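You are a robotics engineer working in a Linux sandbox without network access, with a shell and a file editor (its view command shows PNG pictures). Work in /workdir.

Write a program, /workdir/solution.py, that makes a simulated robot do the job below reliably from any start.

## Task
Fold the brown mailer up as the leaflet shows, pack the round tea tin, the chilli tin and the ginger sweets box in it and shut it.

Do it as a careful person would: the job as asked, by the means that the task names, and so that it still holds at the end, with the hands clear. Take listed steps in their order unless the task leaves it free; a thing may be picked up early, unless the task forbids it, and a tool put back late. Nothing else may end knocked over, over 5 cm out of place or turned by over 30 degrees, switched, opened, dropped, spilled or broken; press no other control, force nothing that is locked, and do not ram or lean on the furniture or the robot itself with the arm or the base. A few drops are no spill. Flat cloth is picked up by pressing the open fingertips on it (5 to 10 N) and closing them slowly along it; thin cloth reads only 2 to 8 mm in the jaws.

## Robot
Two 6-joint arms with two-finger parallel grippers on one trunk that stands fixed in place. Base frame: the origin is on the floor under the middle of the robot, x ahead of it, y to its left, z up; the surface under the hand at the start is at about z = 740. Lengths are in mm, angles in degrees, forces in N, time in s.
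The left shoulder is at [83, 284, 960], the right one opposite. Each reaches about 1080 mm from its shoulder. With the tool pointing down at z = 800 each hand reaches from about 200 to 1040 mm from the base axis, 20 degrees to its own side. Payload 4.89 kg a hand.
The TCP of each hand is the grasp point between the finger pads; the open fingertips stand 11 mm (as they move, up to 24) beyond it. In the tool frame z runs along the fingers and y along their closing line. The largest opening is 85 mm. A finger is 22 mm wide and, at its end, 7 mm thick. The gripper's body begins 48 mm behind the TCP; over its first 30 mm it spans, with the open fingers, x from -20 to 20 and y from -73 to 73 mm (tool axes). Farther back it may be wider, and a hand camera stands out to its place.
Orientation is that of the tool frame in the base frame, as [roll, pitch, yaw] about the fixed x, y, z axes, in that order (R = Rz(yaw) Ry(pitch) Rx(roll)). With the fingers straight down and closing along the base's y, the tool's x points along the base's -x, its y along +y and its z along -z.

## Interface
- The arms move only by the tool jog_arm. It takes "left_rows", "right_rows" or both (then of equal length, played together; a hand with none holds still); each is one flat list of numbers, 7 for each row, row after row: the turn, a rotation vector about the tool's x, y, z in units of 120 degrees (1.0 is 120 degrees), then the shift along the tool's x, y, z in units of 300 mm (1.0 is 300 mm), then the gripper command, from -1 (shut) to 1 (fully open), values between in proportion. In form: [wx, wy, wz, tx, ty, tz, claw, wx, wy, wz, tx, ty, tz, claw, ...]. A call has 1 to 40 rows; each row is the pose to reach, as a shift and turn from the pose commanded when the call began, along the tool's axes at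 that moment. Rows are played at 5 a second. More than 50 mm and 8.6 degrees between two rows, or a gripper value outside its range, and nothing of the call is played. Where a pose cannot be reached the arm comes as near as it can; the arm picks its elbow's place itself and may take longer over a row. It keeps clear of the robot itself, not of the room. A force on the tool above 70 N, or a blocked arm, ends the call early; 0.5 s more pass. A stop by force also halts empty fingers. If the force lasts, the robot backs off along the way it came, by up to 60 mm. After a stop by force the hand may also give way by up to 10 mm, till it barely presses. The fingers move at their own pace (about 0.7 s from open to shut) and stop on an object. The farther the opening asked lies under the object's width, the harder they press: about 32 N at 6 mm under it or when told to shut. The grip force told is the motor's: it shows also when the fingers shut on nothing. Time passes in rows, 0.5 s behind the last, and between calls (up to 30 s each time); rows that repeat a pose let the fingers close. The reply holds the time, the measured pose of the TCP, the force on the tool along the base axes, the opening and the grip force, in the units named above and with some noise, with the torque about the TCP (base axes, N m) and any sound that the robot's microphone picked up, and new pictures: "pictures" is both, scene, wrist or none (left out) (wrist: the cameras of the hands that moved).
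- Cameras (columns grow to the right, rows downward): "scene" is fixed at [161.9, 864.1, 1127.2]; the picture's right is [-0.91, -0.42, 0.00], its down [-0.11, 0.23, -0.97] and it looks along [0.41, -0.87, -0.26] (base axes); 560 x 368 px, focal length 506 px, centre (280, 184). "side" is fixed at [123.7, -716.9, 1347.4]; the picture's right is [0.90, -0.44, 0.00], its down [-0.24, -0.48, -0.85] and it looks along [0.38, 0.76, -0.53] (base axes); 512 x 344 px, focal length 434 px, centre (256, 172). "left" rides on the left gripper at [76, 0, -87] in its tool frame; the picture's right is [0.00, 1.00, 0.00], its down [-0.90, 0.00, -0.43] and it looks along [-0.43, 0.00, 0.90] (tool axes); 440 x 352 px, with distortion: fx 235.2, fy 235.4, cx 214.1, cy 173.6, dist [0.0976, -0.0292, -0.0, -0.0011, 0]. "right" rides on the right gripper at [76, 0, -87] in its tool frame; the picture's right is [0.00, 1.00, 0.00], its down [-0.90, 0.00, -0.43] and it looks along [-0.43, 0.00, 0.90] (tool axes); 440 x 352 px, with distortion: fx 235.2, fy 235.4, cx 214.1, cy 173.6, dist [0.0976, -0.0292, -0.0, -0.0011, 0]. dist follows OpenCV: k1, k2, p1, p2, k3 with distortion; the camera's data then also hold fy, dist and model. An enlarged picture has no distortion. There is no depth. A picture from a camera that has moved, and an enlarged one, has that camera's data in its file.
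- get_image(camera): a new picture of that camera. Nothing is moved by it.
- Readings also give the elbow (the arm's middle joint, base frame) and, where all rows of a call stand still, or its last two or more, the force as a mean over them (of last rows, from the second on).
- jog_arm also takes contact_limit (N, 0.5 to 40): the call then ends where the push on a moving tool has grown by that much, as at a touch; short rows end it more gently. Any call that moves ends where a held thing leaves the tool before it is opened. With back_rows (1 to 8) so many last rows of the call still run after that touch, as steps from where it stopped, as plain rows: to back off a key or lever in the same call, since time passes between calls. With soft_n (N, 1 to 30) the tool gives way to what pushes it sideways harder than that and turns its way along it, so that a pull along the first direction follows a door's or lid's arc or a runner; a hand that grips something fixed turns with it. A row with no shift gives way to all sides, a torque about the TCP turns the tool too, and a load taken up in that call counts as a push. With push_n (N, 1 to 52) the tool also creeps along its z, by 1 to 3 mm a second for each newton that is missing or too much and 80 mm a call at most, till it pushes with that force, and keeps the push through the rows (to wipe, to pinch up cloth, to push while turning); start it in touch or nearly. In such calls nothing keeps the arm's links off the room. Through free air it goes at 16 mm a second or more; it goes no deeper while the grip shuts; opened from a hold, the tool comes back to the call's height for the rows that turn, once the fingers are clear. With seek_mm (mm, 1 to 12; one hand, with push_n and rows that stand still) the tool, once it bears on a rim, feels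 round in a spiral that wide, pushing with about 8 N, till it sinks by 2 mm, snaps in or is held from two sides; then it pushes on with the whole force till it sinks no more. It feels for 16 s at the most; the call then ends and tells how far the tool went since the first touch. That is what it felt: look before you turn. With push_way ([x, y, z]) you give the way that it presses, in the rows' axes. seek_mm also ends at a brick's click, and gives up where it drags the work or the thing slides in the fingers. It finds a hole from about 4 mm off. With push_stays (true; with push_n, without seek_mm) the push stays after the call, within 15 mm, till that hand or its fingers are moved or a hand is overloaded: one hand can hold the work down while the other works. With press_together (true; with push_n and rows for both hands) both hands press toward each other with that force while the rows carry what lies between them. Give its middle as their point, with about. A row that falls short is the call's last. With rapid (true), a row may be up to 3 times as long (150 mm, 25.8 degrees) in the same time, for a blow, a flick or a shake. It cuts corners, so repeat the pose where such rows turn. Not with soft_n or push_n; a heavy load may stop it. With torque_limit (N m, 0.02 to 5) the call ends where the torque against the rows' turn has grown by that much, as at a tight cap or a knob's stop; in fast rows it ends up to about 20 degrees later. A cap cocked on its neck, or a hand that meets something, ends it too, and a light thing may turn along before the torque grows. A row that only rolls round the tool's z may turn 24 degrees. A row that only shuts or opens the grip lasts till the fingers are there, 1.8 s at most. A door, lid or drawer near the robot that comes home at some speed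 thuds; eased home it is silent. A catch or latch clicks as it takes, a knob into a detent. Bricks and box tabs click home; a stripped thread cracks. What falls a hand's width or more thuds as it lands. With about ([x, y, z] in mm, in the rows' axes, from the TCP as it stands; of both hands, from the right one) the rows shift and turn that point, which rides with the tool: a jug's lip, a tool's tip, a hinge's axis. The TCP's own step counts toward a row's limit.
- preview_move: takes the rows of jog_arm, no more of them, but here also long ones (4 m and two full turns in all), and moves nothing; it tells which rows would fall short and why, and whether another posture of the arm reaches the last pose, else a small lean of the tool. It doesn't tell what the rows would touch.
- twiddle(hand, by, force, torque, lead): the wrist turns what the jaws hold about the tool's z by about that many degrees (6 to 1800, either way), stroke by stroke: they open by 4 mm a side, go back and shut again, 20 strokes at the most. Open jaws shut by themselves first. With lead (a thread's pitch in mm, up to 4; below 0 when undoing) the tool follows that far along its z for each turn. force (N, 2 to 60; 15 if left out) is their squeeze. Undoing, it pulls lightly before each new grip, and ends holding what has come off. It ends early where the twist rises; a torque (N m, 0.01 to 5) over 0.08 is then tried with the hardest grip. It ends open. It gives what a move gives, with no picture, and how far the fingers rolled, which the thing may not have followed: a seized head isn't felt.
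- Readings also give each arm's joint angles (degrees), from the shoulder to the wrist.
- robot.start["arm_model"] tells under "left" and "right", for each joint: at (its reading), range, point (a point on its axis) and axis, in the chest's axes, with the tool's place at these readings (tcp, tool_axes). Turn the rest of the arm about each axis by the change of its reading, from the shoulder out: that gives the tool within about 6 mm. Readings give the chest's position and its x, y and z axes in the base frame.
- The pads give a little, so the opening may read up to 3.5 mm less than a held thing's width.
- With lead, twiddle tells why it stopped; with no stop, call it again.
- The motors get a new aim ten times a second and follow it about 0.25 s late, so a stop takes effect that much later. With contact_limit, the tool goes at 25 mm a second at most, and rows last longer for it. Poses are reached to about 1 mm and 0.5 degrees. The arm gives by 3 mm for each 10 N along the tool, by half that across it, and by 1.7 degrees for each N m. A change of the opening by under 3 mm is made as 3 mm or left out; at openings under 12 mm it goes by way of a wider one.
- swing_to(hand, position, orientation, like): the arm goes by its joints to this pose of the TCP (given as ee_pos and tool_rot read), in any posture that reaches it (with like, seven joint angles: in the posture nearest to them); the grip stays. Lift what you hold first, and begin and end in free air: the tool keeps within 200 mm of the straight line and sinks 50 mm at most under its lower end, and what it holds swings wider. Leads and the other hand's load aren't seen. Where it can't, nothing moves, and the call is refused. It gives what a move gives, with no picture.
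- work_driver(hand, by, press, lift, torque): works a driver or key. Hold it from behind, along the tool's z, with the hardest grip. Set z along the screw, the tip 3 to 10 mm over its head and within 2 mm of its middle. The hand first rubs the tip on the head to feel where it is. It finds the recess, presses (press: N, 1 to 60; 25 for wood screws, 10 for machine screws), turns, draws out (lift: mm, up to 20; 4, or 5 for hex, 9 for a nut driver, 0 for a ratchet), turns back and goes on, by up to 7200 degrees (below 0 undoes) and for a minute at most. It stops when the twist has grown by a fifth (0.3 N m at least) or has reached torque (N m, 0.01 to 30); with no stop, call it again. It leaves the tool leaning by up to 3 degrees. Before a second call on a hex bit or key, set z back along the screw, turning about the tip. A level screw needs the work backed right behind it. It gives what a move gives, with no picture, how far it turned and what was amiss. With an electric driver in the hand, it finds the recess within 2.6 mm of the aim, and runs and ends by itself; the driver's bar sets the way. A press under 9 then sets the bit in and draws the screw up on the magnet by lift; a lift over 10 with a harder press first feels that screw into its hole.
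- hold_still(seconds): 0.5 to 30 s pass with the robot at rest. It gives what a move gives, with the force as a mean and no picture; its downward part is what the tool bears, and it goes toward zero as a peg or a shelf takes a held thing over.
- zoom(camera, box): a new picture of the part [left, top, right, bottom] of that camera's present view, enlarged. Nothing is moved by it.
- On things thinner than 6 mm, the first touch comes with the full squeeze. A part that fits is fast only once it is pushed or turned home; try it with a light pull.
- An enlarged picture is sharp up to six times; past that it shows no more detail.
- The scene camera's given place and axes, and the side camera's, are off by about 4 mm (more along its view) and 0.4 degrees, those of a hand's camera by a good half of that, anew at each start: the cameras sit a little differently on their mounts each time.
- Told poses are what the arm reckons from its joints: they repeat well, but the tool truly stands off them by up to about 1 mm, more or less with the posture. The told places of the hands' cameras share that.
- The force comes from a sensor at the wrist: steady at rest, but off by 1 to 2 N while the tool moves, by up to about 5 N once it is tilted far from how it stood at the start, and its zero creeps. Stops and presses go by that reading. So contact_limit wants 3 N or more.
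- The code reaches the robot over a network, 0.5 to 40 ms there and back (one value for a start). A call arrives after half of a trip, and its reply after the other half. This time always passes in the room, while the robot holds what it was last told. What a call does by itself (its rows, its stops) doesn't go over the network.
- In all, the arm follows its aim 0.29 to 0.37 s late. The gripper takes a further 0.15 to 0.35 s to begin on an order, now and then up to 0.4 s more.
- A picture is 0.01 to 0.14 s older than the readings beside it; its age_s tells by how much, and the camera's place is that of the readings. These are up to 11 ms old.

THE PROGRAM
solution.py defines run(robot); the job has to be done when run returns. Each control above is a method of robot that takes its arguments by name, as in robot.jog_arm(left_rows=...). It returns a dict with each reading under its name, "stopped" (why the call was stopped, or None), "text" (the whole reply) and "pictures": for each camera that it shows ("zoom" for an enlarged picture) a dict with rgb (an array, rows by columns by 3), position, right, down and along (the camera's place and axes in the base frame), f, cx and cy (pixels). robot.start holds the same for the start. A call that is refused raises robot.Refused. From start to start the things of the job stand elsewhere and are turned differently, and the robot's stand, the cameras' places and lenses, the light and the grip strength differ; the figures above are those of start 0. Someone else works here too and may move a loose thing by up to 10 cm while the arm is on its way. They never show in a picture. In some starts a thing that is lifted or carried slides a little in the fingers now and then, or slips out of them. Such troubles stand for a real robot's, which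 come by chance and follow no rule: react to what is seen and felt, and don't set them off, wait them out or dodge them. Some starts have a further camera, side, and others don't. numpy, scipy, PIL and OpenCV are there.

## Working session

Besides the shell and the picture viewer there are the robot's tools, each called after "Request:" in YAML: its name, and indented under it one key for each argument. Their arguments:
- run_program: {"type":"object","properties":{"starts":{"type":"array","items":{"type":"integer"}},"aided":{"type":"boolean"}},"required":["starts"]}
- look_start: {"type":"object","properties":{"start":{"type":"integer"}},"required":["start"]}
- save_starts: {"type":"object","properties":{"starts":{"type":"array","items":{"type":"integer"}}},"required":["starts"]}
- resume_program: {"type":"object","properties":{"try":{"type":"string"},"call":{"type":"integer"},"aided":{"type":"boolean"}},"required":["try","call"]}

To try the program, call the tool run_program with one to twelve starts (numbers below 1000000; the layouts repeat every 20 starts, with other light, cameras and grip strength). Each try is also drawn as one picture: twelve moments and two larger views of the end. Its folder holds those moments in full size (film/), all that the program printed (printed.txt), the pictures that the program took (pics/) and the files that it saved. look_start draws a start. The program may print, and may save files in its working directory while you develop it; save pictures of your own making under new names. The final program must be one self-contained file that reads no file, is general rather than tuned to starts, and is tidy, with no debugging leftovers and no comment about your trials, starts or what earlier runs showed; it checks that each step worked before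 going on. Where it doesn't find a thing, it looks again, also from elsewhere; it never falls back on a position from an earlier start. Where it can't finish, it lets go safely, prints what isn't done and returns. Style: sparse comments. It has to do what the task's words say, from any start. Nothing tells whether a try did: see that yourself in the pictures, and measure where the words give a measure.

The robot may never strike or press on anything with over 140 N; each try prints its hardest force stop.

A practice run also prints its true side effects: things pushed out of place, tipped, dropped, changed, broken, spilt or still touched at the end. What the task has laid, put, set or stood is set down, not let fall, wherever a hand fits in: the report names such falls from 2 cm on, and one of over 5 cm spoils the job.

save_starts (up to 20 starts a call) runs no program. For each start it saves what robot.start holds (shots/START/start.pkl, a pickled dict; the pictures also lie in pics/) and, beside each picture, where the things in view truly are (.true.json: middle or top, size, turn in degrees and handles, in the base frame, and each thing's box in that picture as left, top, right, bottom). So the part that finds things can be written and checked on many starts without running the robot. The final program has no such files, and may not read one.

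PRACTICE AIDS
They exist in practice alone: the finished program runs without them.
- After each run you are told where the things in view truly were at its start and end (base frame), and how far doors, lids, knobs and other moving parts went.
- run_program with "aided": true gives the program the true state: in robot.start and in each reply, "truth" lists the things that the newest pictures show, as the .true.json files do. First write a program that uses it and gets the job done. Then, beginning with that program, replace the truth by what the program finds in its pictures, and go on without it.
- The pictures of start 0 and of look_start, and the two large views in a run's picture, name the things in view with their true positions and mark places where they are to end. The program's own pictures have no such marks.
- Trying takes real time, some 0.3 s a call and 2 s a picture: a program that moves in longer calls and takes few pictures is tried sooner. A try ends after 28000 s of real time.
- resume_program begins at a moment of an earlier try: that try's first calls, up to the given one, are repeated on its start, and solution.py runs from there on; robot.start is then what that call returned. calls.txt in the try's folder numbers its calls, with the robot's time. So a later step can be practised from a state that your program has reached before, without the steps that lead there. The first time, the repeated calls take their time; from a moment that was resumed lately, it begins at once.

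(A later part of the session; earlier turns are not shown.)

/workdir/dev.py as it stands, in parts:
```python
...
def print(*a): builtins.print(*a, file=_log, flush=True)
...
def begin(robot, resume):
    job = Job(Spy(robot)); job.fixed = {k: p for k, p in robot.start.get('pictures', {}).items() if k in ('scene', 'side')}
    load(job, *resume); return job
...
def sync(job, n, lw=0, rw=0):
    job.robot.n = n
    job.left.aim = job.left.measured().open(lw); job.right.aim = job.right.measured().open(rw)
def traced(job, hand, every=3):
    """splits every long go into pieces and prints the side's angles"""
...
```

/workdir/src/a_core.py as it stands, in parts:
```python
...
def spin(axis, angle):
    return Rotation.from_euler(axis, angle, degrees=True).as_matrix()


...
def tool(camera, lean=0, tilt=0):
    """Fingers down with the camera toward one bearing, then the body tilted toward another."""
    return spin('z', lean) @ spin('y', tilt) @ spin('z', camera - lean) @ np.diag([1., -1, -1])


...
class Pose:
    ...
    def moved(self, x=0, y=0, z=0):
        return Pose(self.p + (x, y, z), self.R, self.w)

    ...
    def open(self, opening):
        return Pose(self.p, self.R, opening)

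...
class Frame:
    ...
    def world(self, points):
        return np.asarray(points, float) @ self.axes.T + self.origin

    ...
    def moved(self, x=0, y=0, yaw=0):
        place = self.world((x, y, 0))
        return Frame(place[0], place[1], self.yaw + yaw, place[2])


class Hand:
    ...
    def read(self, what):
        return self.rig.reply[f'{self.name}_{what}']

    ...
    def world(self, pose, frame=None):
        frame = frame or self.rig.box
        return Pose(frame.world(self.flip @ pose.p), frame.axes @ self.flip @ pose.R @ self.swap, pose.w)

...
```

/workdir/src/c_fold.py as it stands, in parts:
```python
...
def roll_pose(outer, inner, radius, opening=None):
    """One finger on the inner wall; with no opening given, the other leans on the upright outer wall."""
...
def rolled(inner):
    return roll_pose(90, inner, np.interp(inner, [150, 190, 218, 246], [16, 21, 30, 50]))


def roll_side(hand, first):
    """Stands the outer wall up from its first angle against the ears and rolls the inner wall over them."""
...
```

```bash
cd /workdir; ./L 080_start136 | sed -n '/roll_sides/,$p' | cut -c1-220; ./L 081 | cut -c1-200
```

```text
-- roll_sides n=163 t=483
   feel [0.0 0.0 -1.0] 4.1
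   feel [-1.0 0.0 0.0] 7.3
[182] pry_side r -> True | r [199.4 0.7 41.4] F[0.3 0.1 0.1] w41
   <183 pry_sider> Rinner 6, Rtop 28
[185] roll_side r | r [75.0 -3.2 15.8] F[2.8 -0.1 4.1] w29
   <186 roll_sider> Rinner 57, Router 90, Rtop 99
[199] click_side r | r [85.0 -3.3 74.4] F[0.6 -0.4 -0.3] w30
   <200 click_sider> Rinner 109, Rtop 69
[203] seat_side r | r [84.4 -3.2 89.0] F[0.8 -0.2 -0.3] w0
   <204 seat_sider> 
[206] roll_side r | r [75.0 -3.8 15.7] F[3.5 0.4 3.0] w28
   <207 roll_sider> Rinner 84, Rtop 72
  [214] ['heard: click, click']
[215] click_side r | r [84.4 -3.6 74.2] F[1.0 -0.5 -0.5] w30
   <216 click_sider> Rinner 99, Rtop 80
[219] seat_side r | r [84.5 -4.4 89.2] F[0.2 -0.0 0.0] w0
   <220 seat_sider> Rinner 91, Rtop 88
[221] clamp r | r [84.8 -21.8 38.8] F[1.2 -1.1 3.6] w10
   feel [0.0 0.0 -1.0] 4.3
   feel [-1.0 0.0 0.0] 9.0
[242] pry_side l -> True | l [198.5 -0.3 41.5] F[0.2 -0.4 0.1] w40
   <243 pry_sidel> box[-1.4 1.7 0.4 0.0], Linner 15, Ltop 7
[245] roll_side l | l [74.9 -3.3 17.2] F[5.9 0.1 6.2] w28
   <246 roll_sidel> box[0.6 1.5 -0.6 0.0], Linner 135, Louter 90, Ltop 19
  [249] ['stopped in row 5 (left hand): the held thing left the tool; the commanded pose is now the measured one']
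  [258] ['stopped in row 7 (left hand): the held thing left the tool; the commanded pose is now the measured one']
[261] click_side l | l [84.3 -3.9 76.2] F[0.0 -0.6 0.2] w30
   <262 click_sidel> box[-2.4 1.7 0.4 0.0], Lback ear 89, Linner 73, Louter 52, Ltop 30
  [265] ['stopped in row 2 (left hand): the held thing left the tool; the commanded pose is now the measured one']
[266] seat_side l | l [84.9 -4.5 90.4] F[-0.3 -0.6 0.4] w0
   <267 seat_sidel> 
  [269] ['stopped in row 29 (left hand): the held thing left the tool; the commanded pose is now the measured one']
[270] roll_side l | l [75.4 -3.7 16.5] F[3.5 -1.1 3.3] w28
   <271 roll_sidel> box[0.6 1.5 -0.6 0.0], Linner 114, Louter 90, Ltop 41
  [272] ['stopped in row 4 (left hand): the held thing left the tool; the commanded pose is now the measured one']
[285] click_side l | l [84.4 -4.2 75.1] F[0.0 -0.1 0.3] w30
   <286 click_sidel> Linner 73, Louter 52, Ltop 32
  [289] ['stopped in row 2 (left hand): the held thing left the tool; the commanded pose is now the measured one']
[290] seat_side l | l [85.0 -4.2 90.0] F[-0.6 -0.0 -0.1] w0
   <291 seat_sidel> 
Traceback (most recent call last):
  File "dev.py", line 80, in play
    keep(job, step.__name__); print('-- %s n=%d t=%.0f' % (step.__name__, job.robot.n, job.reply['time'])); step()
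                                                                                                            ~~~~^^
  File "sol.py", line 1141, in roll_sides
    self.lock_side(self.left)
    ~~~~~~~~~~~~~~^^^^^^^^^^^
  File "sol.py", line 1155, in lock_side
    raise Trouble(f'the {hand.name} wall did not click home')
Trouble: the left wall did not click home

[291] FAIL | l [85.0 -4.2 90.0] F[-0.6 -0.0 -0.1] w0 | r [84.5 -22.2 39.2] F[0.2 0.1 -0.2] w10
   <292 fail> 
   <293 fail> 
/workdir/runs/081_start136
grip 40.2
   feel [0.0 0.0 -1.0] 4.4
   feel [-1.0 0.0 0.0] 9.4
0              o 1.7 t 2.4 i 2.2 tab [213.3 10.3] tip [189.8 -0.4 10.3] F [4.6 -0.5 0.3] w 41.0 box [-0.3 1.5] tilt 0 clicks 0
0              o 2.6 t 8.1 i 8.0 tab [210.4 24.6] tip [186.6 -0.7 23.6] F [6.8 0.6 1.5] w 41.3 box [-0.3 1.5] tilt 0 clicks 0
0              o 1.9 t 19.3 i 16.4 tab [200.8 42.3] tip [177.3 -0.3 40.8] F [5.3 -0.2 1.8] w 41.0 box [-0.3 1.5] tilt 0 clicks 0
0              o -0.0 t 39.9 i 17.7 tab [184.4 56.2] tip [162.6 -0.5 54.5] F [3.4 -0.2 2.3] w 41.0 box [0.7 1.6] tilt 0 clicks 0
0              o -0.0 t 60.0 i 17.8 tab [163.3 65.7] tip [142.2 -0.6 63.9] F [2.7 -0.8 5.5] w 41.0 box [0.7 1.6] tilt 0 clicks 0
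0              o 0.0 t 27.2 i 4.3 tab [204.2 35.8] tip [200.5 -0.6 42.1] F [-0.4 -0.5 0.5] w 40.2 box [1.7 1.7] tilt 0 clicks 0
4              o 8.0 t 38.8 i 8.6 tab [185.2 63.8] tip [177.2 -4.5 19.3] F [1.8 -2.1 -1.0] w 10.1 box [1.7 1.7] tilt 0 clicks 0
8              o 20.1 t 43.1 i 9.5 tab [164.5 84.9] tip [175.3 -4.9 33.1] F [2.4 -2.2 -1.8] w 35.5 box [2.7 1.7] tilt 1 clicks 0
12             o 37.1 t 43.3 i 9.6 tab [136.4 103.6] tip [156.9 -4.7 50.3] F [2.2 -2.1 -1.5] w 35.5 box [1.7 1.7] tilt 1 clicks 0
16             o 54.6 t 43.1 i 9.6 tab [103.7 113.5] tip [135.6 -5.2 61.5] F [2.4 -1.9 -0.9] w 35.5 box [1.7 1.7] tilt 1 clicks 0
20             o 72.5 t 41.9 i 9.5 tab [69.8 113.7] tip [112.7 -5.2 65.1] F [2.0 -1.5 -0.2] w 35.5 box [1.7 1.7] tilt 0 clicks 0
24             o 90.1 t 39.4 i 9.0 tab [38.9 105.5] tip [88.4 -5.0 64.7] F [2.4 -1.9 0.0] w 35.5 box [1.7 1.7] tilt 0 clicks 0
28             o 90.4 t 43.8 i 9.3 tab [34.9 101.1] tip [81.2 -5.0 63.2] F [2.7 -3.5 1.8] w 30.8 box [1.7 1.7] tilt 0 clicks 0
0              o 90.5 t 55.8 i 12.2 tab [26.4 86.4] tip [78.7 -5.1 61.4] F [3.4 -0.8 1.2] w 30.8 box [1.7 1.7] tilt 0 clicks 0
4              o 90.4 t 70.6 i 13.6 tab [21.8 68.6] tip [76.6 -4.9 58.2] F [1.8 -1.7 2.0] w 30.8 box [1.7 1.7] tilt 0 clicks 0
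8              o 90.4 t 88.1 i 13.1 tab [22.4 49.0] tip [75.1 -5.2 53.8] F [2.7 -0.0 2.7] w 31.2 box [1.7 1.7] tilt 0 clicks 0
12             o 90.4 t 99.2 i 16.7 tab [27.5 33.2] tip [74.8 -5.1 48.1] F [3.6 -0.2 6.4] w 31.6 box [0.7 1.6] tilt 0 clicks 0
16             o 90.4 t 99.4 i 35.7 tab [39.1 17.1] tip [74.4 -5.0 34.5] F [3.6 -0.6 5.7] w 33.1 box [1.7 1.7] tilt 0 clicks 0
  [275] ['stopped in row 4 (left hand): the held thing left the tool; the commanded pose is now the measured one']
20             o 90.4 t 99.1 i 55.3 tab [55.6 5.7] tip [75.1 -4.1 17.6] F [4.0 -1.8 4.0] w 28.9 box [-0.4 2.5] tilt 0 clicks 0
24             o 90.4 t 99.1 i 55.3 tab [55.6 5.7] tip [75.1 -4.1 17.6] F [3.7 -1.6 3.7] w 28.9 box [-0.4 2.5] tilt 0 clicks 0
```

```bash
cd /workdir; grep -n "24[0-6]" runs/080_start136/calls.txt | head -12 | cut -c1-160; cat > exp.py <<'EOF'

def main(robot):
    job = begin(robot, ('080_start136', 'roll_sides')); sync(job, 243, 40, 0); job.box = job.box.moved(0.6).moved(-1 * (211 + 7 - 9.0 - 210.1)); h = job.left
    job.right.aim = job.right.world(at((84.6, -22, 40), spin('x', 15) @ tool(FRONT), 0))
    tab(job, h, 'start')
    traced(job, h, 2); roll_side(h, 0)
EOF
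```

```text
240:240 641.0 s jog_arm
241:241 643.1 s jog_arm
242:242 645.0 s jog_arm
243:243 645.0 s zoom
244:244 653.1 s jog_arm
245:245 659.6 s jog_arm
246:246 659.6 s zoom
```

Request:
resume_program:
  try: "080_start136"
  call: 243
  aided: true

```text
start 136: the program ran to its end; ended at 684 s after 56 calls; force stops 0; side effects: parcel right side is still touched; parcel right inner is still touched; parcel left side is still touched; parcel left inner is still touched; picture: runs/082_start136/film.png
truly, at the start (base frame, mm): brown mailer middle [359.0, -289.0, 741.0], turned -71.0 degrees; round tea tin middle [299.0, -29.0, 751.0], turned 169.0 degrees; brown mailer inside top [362.0, -288.0, 743.0], turned -71.0 degrees; chilli tin middle [398.0, 8.0, 752.0], turned -73.0 degrees; ginger sweets box middle [502.0, -30.0, 750.0], turned 119.0 degrees; brown mailer right inner wall middle [417.0, -463.0, 741.0], turned to 0.0 degrees (shut 90.0, open 0.0); brown mailer right wall top middle [407.0, -432.0, 741.0], turned to 0.0 degrees (shut 90.0, open 0.0); brown mailer right outer wall middle [396.0, -401.0, 741.0], turned to -0.0 degrees (shut 90.0, open 0.0); brown mailer right back ear middle [471.0, -366.0, 741.0], turned to 0.0 degrees (shut 90.0, open 0.0); brown mailer right front ear middle [315.0, -418.0, 741.0], turned to -0.0 degrees (shut 90.0, open 0.0); brown mailer left lid wing middle [485.0, -143.0, 741.0], turned to 0.0 degrees (shut 90.0, open 0.0); brown mailer right lid wing middle [547.0, -330.0, 741.0], turned to 0.0 degrees (shut 90.0, open 0.0); brown mailer tuck flap middle [590.0, -212.0, 741.0], turned to -0.0 degrees (shut 90.0, open 0.0); brown mailer left back ear middle [402.0, -160.0, 741.0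], turned to 0.0 degrees (shut 90.0, open 0.0); tea towel middle [444.0, -729.0, 760.0], its own corners [[447.0, -724.0, 741.0], [365.0, -627.0, 744.0], [507.0, -687.0, 741.0], [431.0, -888.0, 741.0]], 27% lying open; mailer leaflet middle [750.0, -261.0, 873.0], turned -96.0 degrees
truly, at the end (base frame, mm): brown mailer middle [477.0, -145.0, 741.0], turned -86.0 degrees; round tea tin middle [449.0, 181.0, 751.0], turned 169.0 degrees; chilli tin middle [369.0, 170.0, 752.0], turned -73.0 degrees; ginger sweets box middle [640.0, 100.0, 750.0], turned 180.0 degrees; brown mailer left inner wall middle [473.0, -75.0, 773.0], turned to 57.2 degrees (shut 90.0, open 0.0); brown mailer left outer wall middle [472.0, -57.0, 771.0], turned to 89.4 degrees (shut 90.0, open 0.0); brown mailer left wall top middle [472.0, -60.0, 800.0], turned to 98.3 degrees (shut 90.0, open 0.0); brown mailer left front ear middle [441.0, -62.0, 770.0], turned to 89.4 degrees (shut 90.0, open 0.0); brown mailer right wall top middle [482.0, -229.0, 801.0], turned to 88.1 degrees (shut 90.0, open 0.0); brown mailer right front ear middle [451.0, -232.0, 770.0], turned to 89.8 degrees (shut 90.0, open 0.0); brown mailer left back ear middle [503.0, -58.0, 770.0], turned to 89.4 degrees (shut 90.0, open 0.0); brown mailer right inner wall middle [482.0, -227.0, 772.0], turned to 92.4 degrees (shut 90.0, open 0.0); brown mailer right outer wall middle [482.0, -233.0, 771.0], turned to 90.3 degrees (shut 90.0, open 0.0); brown mailer front wall middle [422.0, -148.0, 771.0], turned to 88.4 degrees (shut 90.0, open 0.0); brown mailer back wall middle [532.0, -142.0, 771.0], turned to 88.3 degrees (shut 90.0, open 0.0); brown mailer right lid wing middle [540.0, -240.0, 853.0], turned to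 0.0 degrees (shut 90.0, open 0.0)
truly, parts that move: brown mailer right inner wall turns from 90 (shut) to 0 (open) degrees: 0 at the start, 0 to 92.6 on the way, 92.4 at the end; brown mailer right wall top turns from 90 (shut) to 0 (open) degrees: 0 at the start, 0 to 88.4 on the way, 88.1 at the end; brown mailer right outer wall turns from 90 (shut) to 0 (open) degrees: -0 at the start, -0 to 90.4 on the way, 90.3 at the end; brown mailer right back ear turns from 90 (shut) to 0 (open) degrees: 0 at the start, 0 to 0 on the way, 0 at the end; brown mailer right front ear turns from 90 (shut) to 0 (open) degrees: -0 at the start, -0 to 90 on the way, 89.8 at the end; brown mailer left lid wing turns from 90 (shut) to 0 (open) degrees: 0 at the start, 0 to 0 on the way, 0 at the end; brown mailer right lid wing turns from 90 (shut) to 0 (open) degrees: 0 at the start, 0 to 0 on the way, 0 at the end; brown mailer tuck flap turns from 90 (shut) to 0 (open) degrees: -0 at the start, -0 to 0.1 on the way, 0.1 at the end
```

```bash
cd /workdir; ./L | cut -c1-160
```

```text
/workdir/runs/082_start136
start          o 0.0 t 6.6 i 14.6 tab [209.6 23.9] tip [198.6 -0.5 41.4] F [0.1 -0.6 0.2] w 40.2 box [1.3 1.7] tilt 0 clicks 0
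4              o 1.7 t 17.4 i 30.8 tab [192.1 51.1] tip [177.1 -3.5 9.7] F [3.1 -2.1 0.2] w 0.0 box [1.3 1.7] tilt 0 clicks 0
6              o 11.5 t 16.1 i 26.4 tab [187.1 64.7] tip [177.4 -3.5 19.1] F [2.5 -2.1 -0.9] w 9.8 box [1.3 1.7] tilt 0 clicks 0
8              o 18.7 t 16.5 i 25.9 tab [178.5 76.6] tip [178.1 -3.3 25.2] F [2.0 -1.8 -1.3] w 26.9 box [1.3 1.7] tilt 1 clicks 0
10             o 26.1 t 16.5 i 26.1 tab [167.9 87.7] tip [174.6 -3.7 32.8] F [2.2 -1.9 -1.6] w 35.5 box [1.3 1.7] tilt 1 clicks 0
12             o 34.9 t 16.5 i 25.8 tab [154.0 98.9] tip [165.7 -2.8 42.3] F [2.6 -2.2 -1.5] w 35.5 box [1.3 1.7] tilt 1 clicks 0
14             o 43.8 t 16.3 i 25.6 tab [138.6 107.9] tip [155.8 -3.6 50.5] F [2.1 -2.2 -1.2] w 35.5 box [1.3 1.7] tilt 1 clicks 0
16             o 52.2 t 15.6 i 24.4 tab [124.6 114.2] tip [145.6 -3.2 56.1] F [2.4 -1.9 -1.3] w 35.5 box [1.3 1.7] tilt 1 clicks 0
18             o 61.2 t 14.7 i 22.9 tab [109.1 119.0] tip [135.1 -3.2 61.1] F [2.7 -1.9 -0.9] w 35.5 box [1.3 1.7] tilt 1 clicks 0
20             o 70.6 t 14.2 i 22.3 tab [90.8 121.2] tip [123.3 -3.2 64.3] F [2.4 -2.1 -0.5] w 35.5 box [1.3 1.7] tilt 0 clicks 0
22             o 79.3 t 14.0 i 22.0 tab [73.1 120.4] tip [111.5 -3.1 65.3] F [2.4 -2.4 -0.4] w 35.5 box [1.3 1.7] tilt 0 clicks 0
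24             o 87.6 t 13.9 i 22.0 tab [56.2 117.1] tip [100.6 -3.5 64.4] F [2.0 -1.8 0.6] w 35.5 box [1.3 1.7] tilt 0 clicks 0
26             o 90.5 t 20.7 i 28.5 tab [39.5 105.7] tip [88.2 -2.4 65.0] F [4.4 -1.7 1.0] w 35.9 box [0.3 1.6] tilt 0 clicks 0
28             o 90.5 t 24.8 i 33.0 tab [33.8 98.2] tip [80.7 -2.9 63.4] F [4.6 -1.9 1.1] w 30.8 box [0.3 1.6] tilt 0 clicks 0
0              o 90.5 t 29.2 i 35.1 tab [30.1 92.0] tip [78.8 -2.7 62.9] F [3.6 -2.2 1.6] w 30.8 box [0.3 1.6] tilt 0 clicks 0
2              o 90.4 t 37.0 i 37.1 tab [26.0 82.1] tip [77.4 -2.8 60.8] F [3.0 -1.6 1.7] w 30.8 box [0.3 1.6] tilt 0 clicks 0
4              o 90.5 t 44.7 i 36.7 tab [23.6 73.9] tip [76.8 -2.8 59.7] F [2.4 -2.0 2.5] w 30.8 box [0.3 1.6] tilt 0 clicks 0
6              o 90.4 t 52.8 i 36.4 tab [22.5 65.2] tip [76.0 -3.1 57.8] F [1.7 -1.1 3.0] w 30.8 box [1.3 1.7] tilt 0 clicks 0
8              o 90.4 t 61.1 i 35.9 tab [22.5 56.3] tip [75.0 -3.2 55.9] F [1.7 0.2 2.3] w 31.2 box [0.3 1.6] tilt 0 clicks 0
10             o 90.4 t 69.6 i 35.6 tab [23.8 47.0] tip [74.2 -2.7 53.8] F [3.5 -0.7 3.8] w 31.2 box [0.3 1.6] tilt 0 clicks 0
12             o 90.4 t 77.8 i 35.4 tab [26.3 38.3] tip [73.9 -3.0 51.5] F [3.1 0.4 3.8] w 31.6 box [0.3 1.6] tilt 0 clicks 0
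14             o 90.4 t 84.8 i 35.3 tab [29.5 31.1] tip [74.0 -3.1 47.9] F [3.1 0.9 4.6] w 31.6 box [0.3 1.6] tilt 0 clicks 0
16             o 90.4 t 94.1 i 33.1 tab [33.6 23.8] tip [73.4 -3.3 41.3] F [3.1 0.1 3.7] w 33.1 box [0.3 1.6] tilt 0 clicks 0
18             o 90.4 t 99.0 i 36.4 tab [39.4 16.9] tip [73.0 -3.1 34.4] F [4.9 -0.1 6.0] w 32.8 box [0.3 1.6] tilt 0 clicks 0
20             o 90.4 t 99.4 i 44.0 tab [45.7 11.5] tip [73.5 -3.0 26.3] F [3.3 -0.5 5.4] w 32.8 box [0.3 1.6] tilt 0 clicks 0
  [295] ['stopped in row 2 (left hand): the held thing left the tool; the commanded pose is now the measured one']
22             o 89.3 t 98.2 i 54.7 tab [54.2 7.1] tip [74.4 -4.1 16.9] F [1.1 0.5 2.3] w 30.8 box [-0.7 1.5] tilt 0 clicks 0
24             o 89.4 t 98.3 i 57.2 tab [56.7 5.8] tip [74.9 -4.1 16.4] F [2.5 0.6 2.4] w 28.9 box [-0.7 1.5] tilt 0 clicks 0
```

```bash
cd /workdir; cat > exp.py <<'EOF'

def main(robot):
    job = begin(robot, ('080_start136', 'roll_sides')); sync(job, 243, 40, 0); job.box = job.box.moved(0.6).moved(-1 * (211 + 7 - 9.0 - 210.1)); h = job.left
    job.right.aim = job.right.world(at((84.6, -22, 40), spin('x', 15) @ tool(FRONT), 0))
    def rising(outer):
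        return roll_pose(outer, outer + np.interp(outer, [40, 88], [54, 58]), np.interp(outer, [40, 88], [18, 16]), 36)
    start = rising(0).moved(62)
    h.go([h.now().moved(30, 0, 10), start.moved(z=30), start, start.moved(-30), start.moved(-50)] + [rising(a) for a in range(0, 89, 4)] + [rolled(150)])
    tab(job, h, 'up')
    h.go([rolled(a) for a in range(154, 190, 4)], turn=4)
    tab(job, h, '186')
    h.go([rolled(a) for a in range(190, 247, 4)], turn=4)
    tab(job, h, '246')
EOF
cat > /tmp/q.py <<'EOF'
import glob
g={}
exec(''.join(open(f).read() for f in sorted(glob.glob('/workdir/src/*.py'))),g)
import numpy as np
np.set_printoptions(precision=1,suppress=True)
for a in range(150,247,8):
    p=g['rolled'](a); print(a,p.tip(),round(p.w,1), p.R[:,2]*10)
EOF
python3 /tmp/q.py
```

```text
150 [79.8 -4.  62.6] 31.2 [-8.1  0.  -5.9]
158 [78.4 -4.  61.5] 31.3 [-7.4  0.  -6.8]
166 [77.2 -4.  60.2] 31.2 [-6.5  0.  -7.6]
174 [76.1 -4.  58.6] 31.0 [-5.6  0.  -8.3]
182 [75.3 -4.  56.8] 30.6 [-4.5  0.  -8.9]
190 [74.7 -4.  54.9] 30.2 [-3.2  0.  -9.5]
198 [73.7 -4.  52.6] 31.0 [-1.7  0.  -9.9]
206 [73.1 -4.  50.5] 31.9 [ -0.3   0.  -10. ]
214 [72.8 -4.  46.2] 32.3 [  0.   0. -10.]
222 [72.4 -4.  40.2] 33.1 [  0.   0. -10.]
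230 [72.2 -4.  32.5] 33.6 [  0.   0. -10.]
238 [72.8 -4.  24.3] 32.4 [  0.   0. -10.]
246 [74.3 -4.  16. ] 29.4 [  0.   0. -10.]
```

Request:
resume_program:
  try: "080_start136"
  call: 243
  aided: true

```text
start 136: the program ran to its end; ended at 662 s after 7 calls; force stops 0; side effects: parcel right side is still touched; parcel right inner is still touched; parcel left side is still touched; parcel left inner is still touched; picture: runs/083_start136/film.png
truly, at the start (base frame, mm): brown mailer middle [359.0, -289.0, 741.0], turned -71.0 degrees; round tea tin middle [299.0, -29.0, 751.0], turned 169.0 degrees; brown mailer inside top [362.0, -288.0, 743.0], turned -71.0 degrees; chilli tin middle [398.0, 8.0, 752.0], turned -73.0 degrees; ginger sweets box middle [502.0, -30.0, 750.0], turned 119.0 degrees; brown mailer right inner wall middle [417.0, -463.0, 741.0], turned to 0.0 degrees (shut 90.0, open 0.0); brown mailer right wall top middle [407.0, -432.0, 741.0], turned to 0.0 degrees (shut 90.0, open 0.0); brown mailer right outer wall middle [396.0, -401.0, 741.0], turned to -0.0 degrees (shut 90.0, open 0.0); brown mailer right back ear middle [471.0, -366.0, 741.0], turned to 0.0 degrees (shut 90.0, open 0.0); brown mailer right front ear middle [315.0, -418.0, 741.0], turned to -0.0 degrees (shut 90.0, open 0.0); brown mailer left lid wing middle [485.0, -143.0, 741.0], turned to 0.0 degrees (shut 90.0, open 0.0); brown mailer right lid wing middle [547.0, -330.0, 741.0], turned to 0.0 degrees (shut 90.0, open 0.0); brown mailer tuck flap middle [590.0, -212.0, 741.0], turned to -0.0 degrees (shut 90.0, open 0.0); brown mailer left back ear middle [402.0, -160.0, 741.0], turned to 0.0 degrees (shut 90.0, open 0.0);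 tea towel middle [444.0, -729.0, 760.0], its own corners [[447.0, -724.0, 741.0], [365.0, -627.0, 744.0], [507.0, -687.0, 741.0], [431.0, -888.0, 741.0]], 27% lying open; mailer leaflet middle [750.0, -261.0, 873.0], turned -96.0 degrees
truly, at the end (base frame, mm): brown mailer middle [477.0, -145.0, 742.0], turned -86.0 degrees; round tea tin middle [449.0, 181.0, 751.0], turned 169.0 degrees; brown mailer inside top [481.0, -145.0, 743.0], turned -86.0 degrees; chilli tin middle [369.0, 170.0, 752.0], turned -73.0 degrees; ginger sweets box middle [640.0, 100.0, 750.0], turned 180.0 degrees; brown mailer left inner wall middle [472.0, -72.0, 781.0], turned to 134.7 degrees (shut 90.0, open 0.0); brown mailer left outer wall middle [471.0, -57.0, 771.0], turned to 90.4 degrees (shut 90.0, open 0.0); brown mailer left wall top middle [471.0, -58.0, 804.0], turned to 18.5 degrees (shut 90.0, open 0.0); brown mailer right wall top middle [482.0, -229.0, 801.0], turned to 87.6 degrees (shut 90.0, open 0.0); brown mailer left front ear middle [440.0, -62.0, 770.0], turned to 90.2 degrees (shut 90.0, open 0.0); brown mailer right front ear middle [451.0, -232.0, 770.0], turned to 89.8 degrees (shut 90.0, open 0.0); brown mailer left back ear middle [502.0, -58.0, 770.0], turned to 90.2 degrees (shut 90.0, open 0.0); brown mailer right inner wall middle [482.0, -226.0, 772.0], turned to 92.9 degrees (shut 90.0, open 0.0); brown mailer right outer wall middle [482.0, -233.0, 771.0], turned to 90.3 degrees (shut 90.0, open 0.0); brown mailer front wall middle [422.0, -148.0, 771.0], turned to 88.3 degrees (shut 90.0, open 0.0); brown mailer back wall middle [531.0, -141.0, 771.0], turned to 88.3 degrees (shut 90.0, open 0.0)
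truly, parts that move: brown mailer right inner wall turns from 90 (shut) to 0 (open) degrees: 0 at the start, 0 to 92.9 on the way, 92.9 at the end; brown mailer right wall top turns from 90 (shut) to 0 (open) degrees: 0 at the start, 0 to 88.2 on the way, 87.6 at the end; brown mailer right outer wall turns from 90 (shut) to 0 (open) degrees: -0 at the start, -0 to 90.3 on the way, 90.3 at the end; brown mailer right back ear turns from 90 (shut) to 0 (open) degrees: 0 at the start, 0 to 0 on the way, 0 at the end; brown mailer right front ear turns from 90 (shut) to 0 (open) degrees: -0 at the start, -0 to 89.8 on the way, 89.8 at the end; brown mailer left lid wing turns from 90 (shut) to 0 (open) degrees: 0 at the start, 0 to 0.4 on the way, 0.4 at the end; brown mailer right lid wing turns from 90 (shut) to 0 (open) degrees: 0 at the start, 0 to 0 on the way, 0 at the end; brown mailer tuck flap turns from 90 (shut) to 0 (open) degrees: -0 at the start, -0 to -0 on the way, -0 at the end
```

```bash
cd /workdir; ./L | cut -c1-160
```

```text
/workdir/runs/083_start136
up             o 90.4 t 14.1 i 47.1 tab [33.4 95.7] tip [80.5 -3.2 63.5] F [3.0 -2.4 -0.2] w 31.2 box [1.3 1.7] tilt 0 clicks 0
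186            o 90.4 t 23.3 i 74.6 tab [25.8 58.3] tip [75.3 -2.9 56.8] F [2.2 -2.0 2.8] w 31.6 box [1.3 1.7] tilt 0 clicks 0
  [248] ['stopped in row 18 (left hand): the held thing left the tool; the commanded pose is now the measured one']
246            o 90.4 t 18.5 i 134.7 tab [58.9 13.7] tip [74.7 -3.9 16.7] F [2.7 1.7 2.6] w 29.6 box [-0.7 1.5] tilt 0 clicks 0
```

```bash
cd /workdir; cat > exp.py <<'EOF'

def rolled(inner):
    return roll_pose(90, inner, np.interp(inner, [150, 190, 218, 246], [9, 13, 28, 50]))
def main(robot):
    job = begin(robot, ('080_start136', 'roll_sides')); sync(job, 243, 40, 0); job.box = job.box.moved(0.6).moved(-1 * (211 + 7 - 9.0 - 210.1)); h = job.left
    job.right.aim = job.right.world(at((84.6, -22, 40), spin('x', 15) @ tool(FRONT), 0))
    def rising(outer):
        return roll_pose(outer, outer + np.interp(outer, [40, 88], [54, 58]), np.interp(outer, [0, 40, 88], [16, 11, 9]), 36)
    start = rising(0).moved(62)
    h.go([h.now().moved(30, 0, 10), start.moved(z=30), start, start.moved(-30), start.moved(-50)] + [rising(a) for a in range(0, 89, 4)] + [rolled(150)])
    tab(job, h, 'up')
    h.go([rolled(a) for a in range(154, 190, 4)], turn=4)
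    tab(job, h, '186')
    h.go([rolled(a) for a in range(190, 247, 4)], turn=4)
    tab(job, h, '246')
EOF
```

```text
(no output)
```

Request:
resume_program:
  try: "080_start136"
  call: 243
  aided: false

```text
start 136: the program crashed; ended at 654 s after 5 calls; force stops 0; side effects: parcel right side is still touched; parcel right inner is still touched; parcel left inner is still touched; picture: runs/084_start136/film.png
truly, at the start (base frame, mm): brown mailer middle [359.0, -289.0, 741.0], turned -71.0 degrees; round tea tin middle [299.0, -29.0, 751.0], turned 169.0 degrees; brown mailer inside top [362.0, -288.0, 743.0], turned -71.0 degrees; chilli tin middle [398.0, 8.0, 752.0], turned -73.0 degrees; ginger sweets box middle [502.0, -30.0, 750.0], turned 119.0 degrees; brown mailer right inner wall middle [417.0, -463.0, 741.0], turned to 0.0 degrees (shut 90.0, open 0.0); brown mailer right wall top middle [407.0, -432.0, 741.0], turned to 0.0 degrees (shut 90.0, open 0.0); brown mailer right outer wall middle [396.0, -401.0, 741.0], turned to -0.0 degrees (shut 90.0, open 0.0); brown mailer right back ear middle [471.0, -366.0, 741.0], turned to 0.0 degrees (shut 90.0, open 0.0); brown mailer right front ear middle [315.0, -418.0, 741.0], turned to -0.0 degrees (shut 90.0, open 0.0); brown mailer left lid wing middle [485.0, -143.0, 741.0], turned to 0.0 degrees (shut 90.0, open 0.0); brown mailer right lid wing middle [547.0, -330.0, 741.0], turned to 0.0 degrees (shut 90.0, open 0.0); brown mailer tuck flap middle [590.0, -212.0, 741.0], turned to -0.0 degrees (shut 90.0, open 0.0); brown mailer left back ear middle [402.0, -160.0, 741.0], turned to 0.0 degrees (shut 90.0, open 0.0); tea towel middle [444.0, -729.0, 760.0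], its own corners [[447.0, -724.0, 741.0], [365.0, -627.0, 744.0], [507.0, -687.0, 741.0], [431.0, -888.0, 741.0]], 27% lying open; mailer leaflet middle [750.0, -261.0, 873.0], turned -96.0 degrees
truly, at the end (base frame, mm): brown mailer middle [477.0, -145.0, 741.0], turned -87.0 degrees; round tea tin middle [449.0, 181.0, 751.0], turned 169.0 degrees; chilli tin middle [369.0, 170.0, 752.0], turned -73.0 degrees; brown mailer left wall top middle [472.0, -58.0, 804.0], turned to 22.6 degrees (shut 90.0, open 0.0); brown mailer right wall top middle [482.0, -229.0, 801.0], turned to 88.1 degrees (shut 90.0, open 0.0); brown mailer right front ear middle [451.0, -231.0, 770.0], turned to 89.8 degrees (shut 90.0, open 0.0); brown mailer right inner wall middle [482.0, -226.0, 772.0], turned to 92.4 degrees (shut 90.0, open 0.0); brown mailer right outer wall middle [482.0, -233.0, 771.0], turned to 90.3 degrees (shut 90.0, open 0.0); brown mailer left inner wall middle [474.0, -82.0, 825.0], turned to 27.4 degrees (shut 90.0, open 0.0); brown mailer left outer wall middle [472.0, -57.0, 771.0], turned to 90.5 degrees (shut 90.0, open 0.0); brown mailer left front ear middle [441.0, -62.0, 770.0], turned to 90.3 degrees (shut 90.0, open 0.0); brown mailer left back ear middle [503.0, -59.0, 770.0], turned to 91.5 degrees (shut 90.0, open 0.0); brown mailer left lid wing middle [529.0, -43.0, 853.0], turned to 0.4 degrees (shut 90.0, open 0.0); brown mailer front wall middle [422.0, -148.0, 771.0], turned to 88.3 degrees (shut 90.0, open 0.0); brown mailer right lid wing middle [541.0, -240.0, 853.0], turned to 0.0 degrees (shut 90.0, open 0.0); brown mailer back wall middle [532.0, -141.0, 771.0], turned to 88.2 degrees (shut 90.0, open 0.0)
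truly, parts that move: brown mailer right inner wall turns from 90 (shut) to 0 (open) degrees: 0 at the start, 0 to 92.4 on the way, 92.4 at the end; brown mailer right wall top turns from 90 (shut) to 0 (open) degrees: 0 at the start, 0 to 88.2 on the way, 88.1 at the end; brown mailer right outer wall turns from 90 (shut) to 0 (open) degrees: -0 at the start, -0 to 90.3 on the way, 90.3 at the end; brown mailer right back ear turns from 90 (shut) to 0 (open) degrees: 0 at the start, 0 to 0 on the way, 0 at the end; brown mailer right front ear turns from 90 (shut) to 0 (open) degrees: -0 at the start, -0 to 89.8 on the way, 89.8 at the end; brown mailer left lid wing turns from 90 (shut) to 0 (open) degrees: 0 at the start, 0 to 0.4 on the way, 0.4 at the end; brown mailer right lid wing turns from 90 (shut) to 0 (open) degrees: 0 at the start, 0 to 0 on the way, 0 at the end; brown mailer tuck flap turns from 90 (shut) to 0 (open) degrees: -0 at the start, -0 to -0 on the way, -0 at the end
Traceback (most recent call last):
  File "solution.py", line 10, in run
    g['main'](robot)
    ~~~~~~~~~^^^^^^^
  File "exp.py", line 11, in main
    tab(job, h, 'up')
    ~~~^^^^^^^^^^^^^^
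  File "dev.py", line 105, in tab
    T = dict(job.robot.truth, **T); o, t, i = [T[n]['now'] for n in need]
                                               ~^^^
KeyError: 'brown mailer left outer wall'
```

```bash
cd /workdir; ./L | cut -c1-160
```

```text
/workdir/runs/084_start136
```

Request:
resume_program:
  try: "080_start136"
  call: 243
  aided: true

```text
start 136: the program ran to its end; ended at 662 s after 7 calls; force stops 0; side effects: parcel right side is still touched; parcel right inner is still touched; parcel left side is still touched; parcel left inner is still touched; picture: runs/085_start136/film.png
truly, at the start (base frame, mm): brown mailer middle [359.0, -289.0, 741.0], turned -71.0 degrees; round tea tin middle [299.0, -29.0, 751.0], turned 169.0 degrees; brown mailer inside top [362.0, -288.0, 743.0], turned -71.0 degrees; chilli tin middle [398.0, 8.0, 752.0], turned -73.0 degrees; ginger sweets box middle [502.0, -30.0, 750.0], turned 119.0 degrees; brown mailer right inner wall middle [417.0, -463.0, 741.0], turned to 0.0 degrees (shut 90.0, open 0.0); brown mailer right wall top middle [407.0, -432.0, 741.0], turned to 0.0 degrees (shut 90.0, open 0.0); brown mailer right outer wall middle [396.0, -401.0, 741.0], turned to -0.0 degrees (shut 90.0, open 0.0); brown mailer right back ear middle [471.0, -366.0, 741.0], turned to 0.0 degrees (shut 90.0, open 0.0); brown mailer right front ear middle [315.0, -418.0, 741.0], turned to -0.0 degrees (shut 90.0, open 0.0); brown mailer left lid wing middle [485.0, -143.0, 741.0], turned to 0.0 degrees (shut 90.0, open 0.0); brown mailer right lid wing middle [547.0, -330.0, 741.0], turned to 0.0 degrees (shut 90.0, open 0.0); brown mailer tuck flap middle [590.0, -212.0,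 741.0], turned to -0.0 degrees (shut 90.0, open 0.0); brown mailer left back ear middle [402.0, -160.0, 741.0], turned to 0.0 degrees (shut 90.0, open 0.0); tea towel middle [444.0, -729.0, 760.0], its own corners [[447.0, -724.0, 741.0], [365.0, -627.0, 744.0], [507.0, -687.0, 741.0], [431.0, -888.0, 741.0]], 27% lying open; mailer leaflet middle [750.0, -261.0, 873.0], turned -96.0 degrees
truly, at the end (base frame, mm): brown mailer middle [477.0, -145.0, 742.0], turned -87.0 degrees; round tea tin middle [449.0, 181.0, 751.0], turned 169.0 degrees; brown mailer inside top [481.0, -145.0, 743.0], turned -87.0 degrees; chilli tin middle [369.0, 170.0, 752.0], turned -73.0 degrees; ginger sweets box middle [640.0, 100.0, 750.0], turned 180.0 degrees; brown mailer left inner wall middle [473.0, -76.0, 773.0], turned to 55.4 degrees (shut 90.0, open 0.0); brown mailer left outer wall middle [472.0, -57.0, 771.0], turned to 90.4 degrees (shut 90.0, open 0.0); brown mailer left wall top middle [472.0, -61.0, 800.0], turned to 99.1 degrees (shut 90.0, open 0.0); brown mailer right wall top middle [482.0, -229.0, 801.0], turned to 88.1 degrees (shut 90.0, open 0.0); brown mailer left front ear middle [441.0, -62.0, 770.0], turned to 90.6 degrees (shut 90.0, open 0.0); brown mailer right front ear middle [451.0, -232.0, 770.0], turned to 89.8 degrees (shut 90.0, open 0.0); brown mailer left back ear middle [503.0, -59.0, 770.0], turned to 90.8 degrees (shut 90.0, open 0.0); brown mailer right inner wall middle [482.0, -226.0, 772.0], turned to 92.4 degrees (shut 90.0, open 0.0); brown mailer right outer wall middle [482.0, -233.0, 771.0], turned to 90.3 degrees (shut 90.0, open 0.0); brown mailer front wall middle [422.0, -148.0, 771.0], turned to 88.3 degrees (shut 90.0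, open 0.0); brown mailer back wall middle [532.0, -142.0, 771.0], turned to 88.3 degrees (shut 90.0, open 0.0)
truly, parts that move: brown mailer right inner wall turns from 90 (shut) to 0 (open) degrees: 0 at the start, 0 to 92.4 on the way, 92.4 at the end; brown mailer right wall top turns from 90 (shut) to 0 (open) degrees: 0 at the start, 0 to 88.2 on the way, 88.1 at the end; brown mailer right outer wall turns from 90 (shut) to 0 (open) degrees: -0 at the start, -0 to 90.3 on the way, 90.3 at the end; brown mailer right back ear turns from 90 (shut) to 0 (open) degrees: 0 at the start, 0 to 0 on the way, 0 at the end; brown mailer right front ear turns from 90 (shut) to 0 (open) degrees: -0 at the start, -0 to 89.8 on the way, 89.8 at the end; brown mailer left lid wing turns from 90 (shut) to 0 (open) degrees: 0 at the start, 0 to 0.4 on the way, 0.4 at the end; brown mailer right lid wing turns from 90 (shut) to 0 (open) degrees: 0 at the start, 0 to 0 on the way, 0 at the end; brown mailer tuck flap turns from 90 (shut) to 0 (open) degrees: -0 at the start, -0 to -0 on the way, -0 at the end
```

```bash
cd /workdir; ./L | cut -c1-160
```

```text
/workdir/runs/085_start136
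up             o 90.5 t 22.7 i 26.7 tab [39.2 105.4] tip [84.2 -2.6 62.2] F [6.5 -3.2 1.5] w 25.7 box [-0.7 1.5] tilt 0 clicks 0
186            o 90.5 t 59.9 i 28.8 tab [22.0 64.9] tip [78.9 -2.8 58.3] F [3.0 -1.3 3.0] w 25.4 box [0.3 1.6] tilt 0 clicks 0
  [248] ['stopped in row 20 (left hand): the held thing left the tool; the commanded pose is now the measured one']
246            o 90.4 t 99.1 i 55.4 tab [55.7 5.6] tip [75.0 -3.4 17.1] F [3.0 -0.0 4.9] w 28.9 box [-0.7 1.5] tilt 0 clicks 0
```

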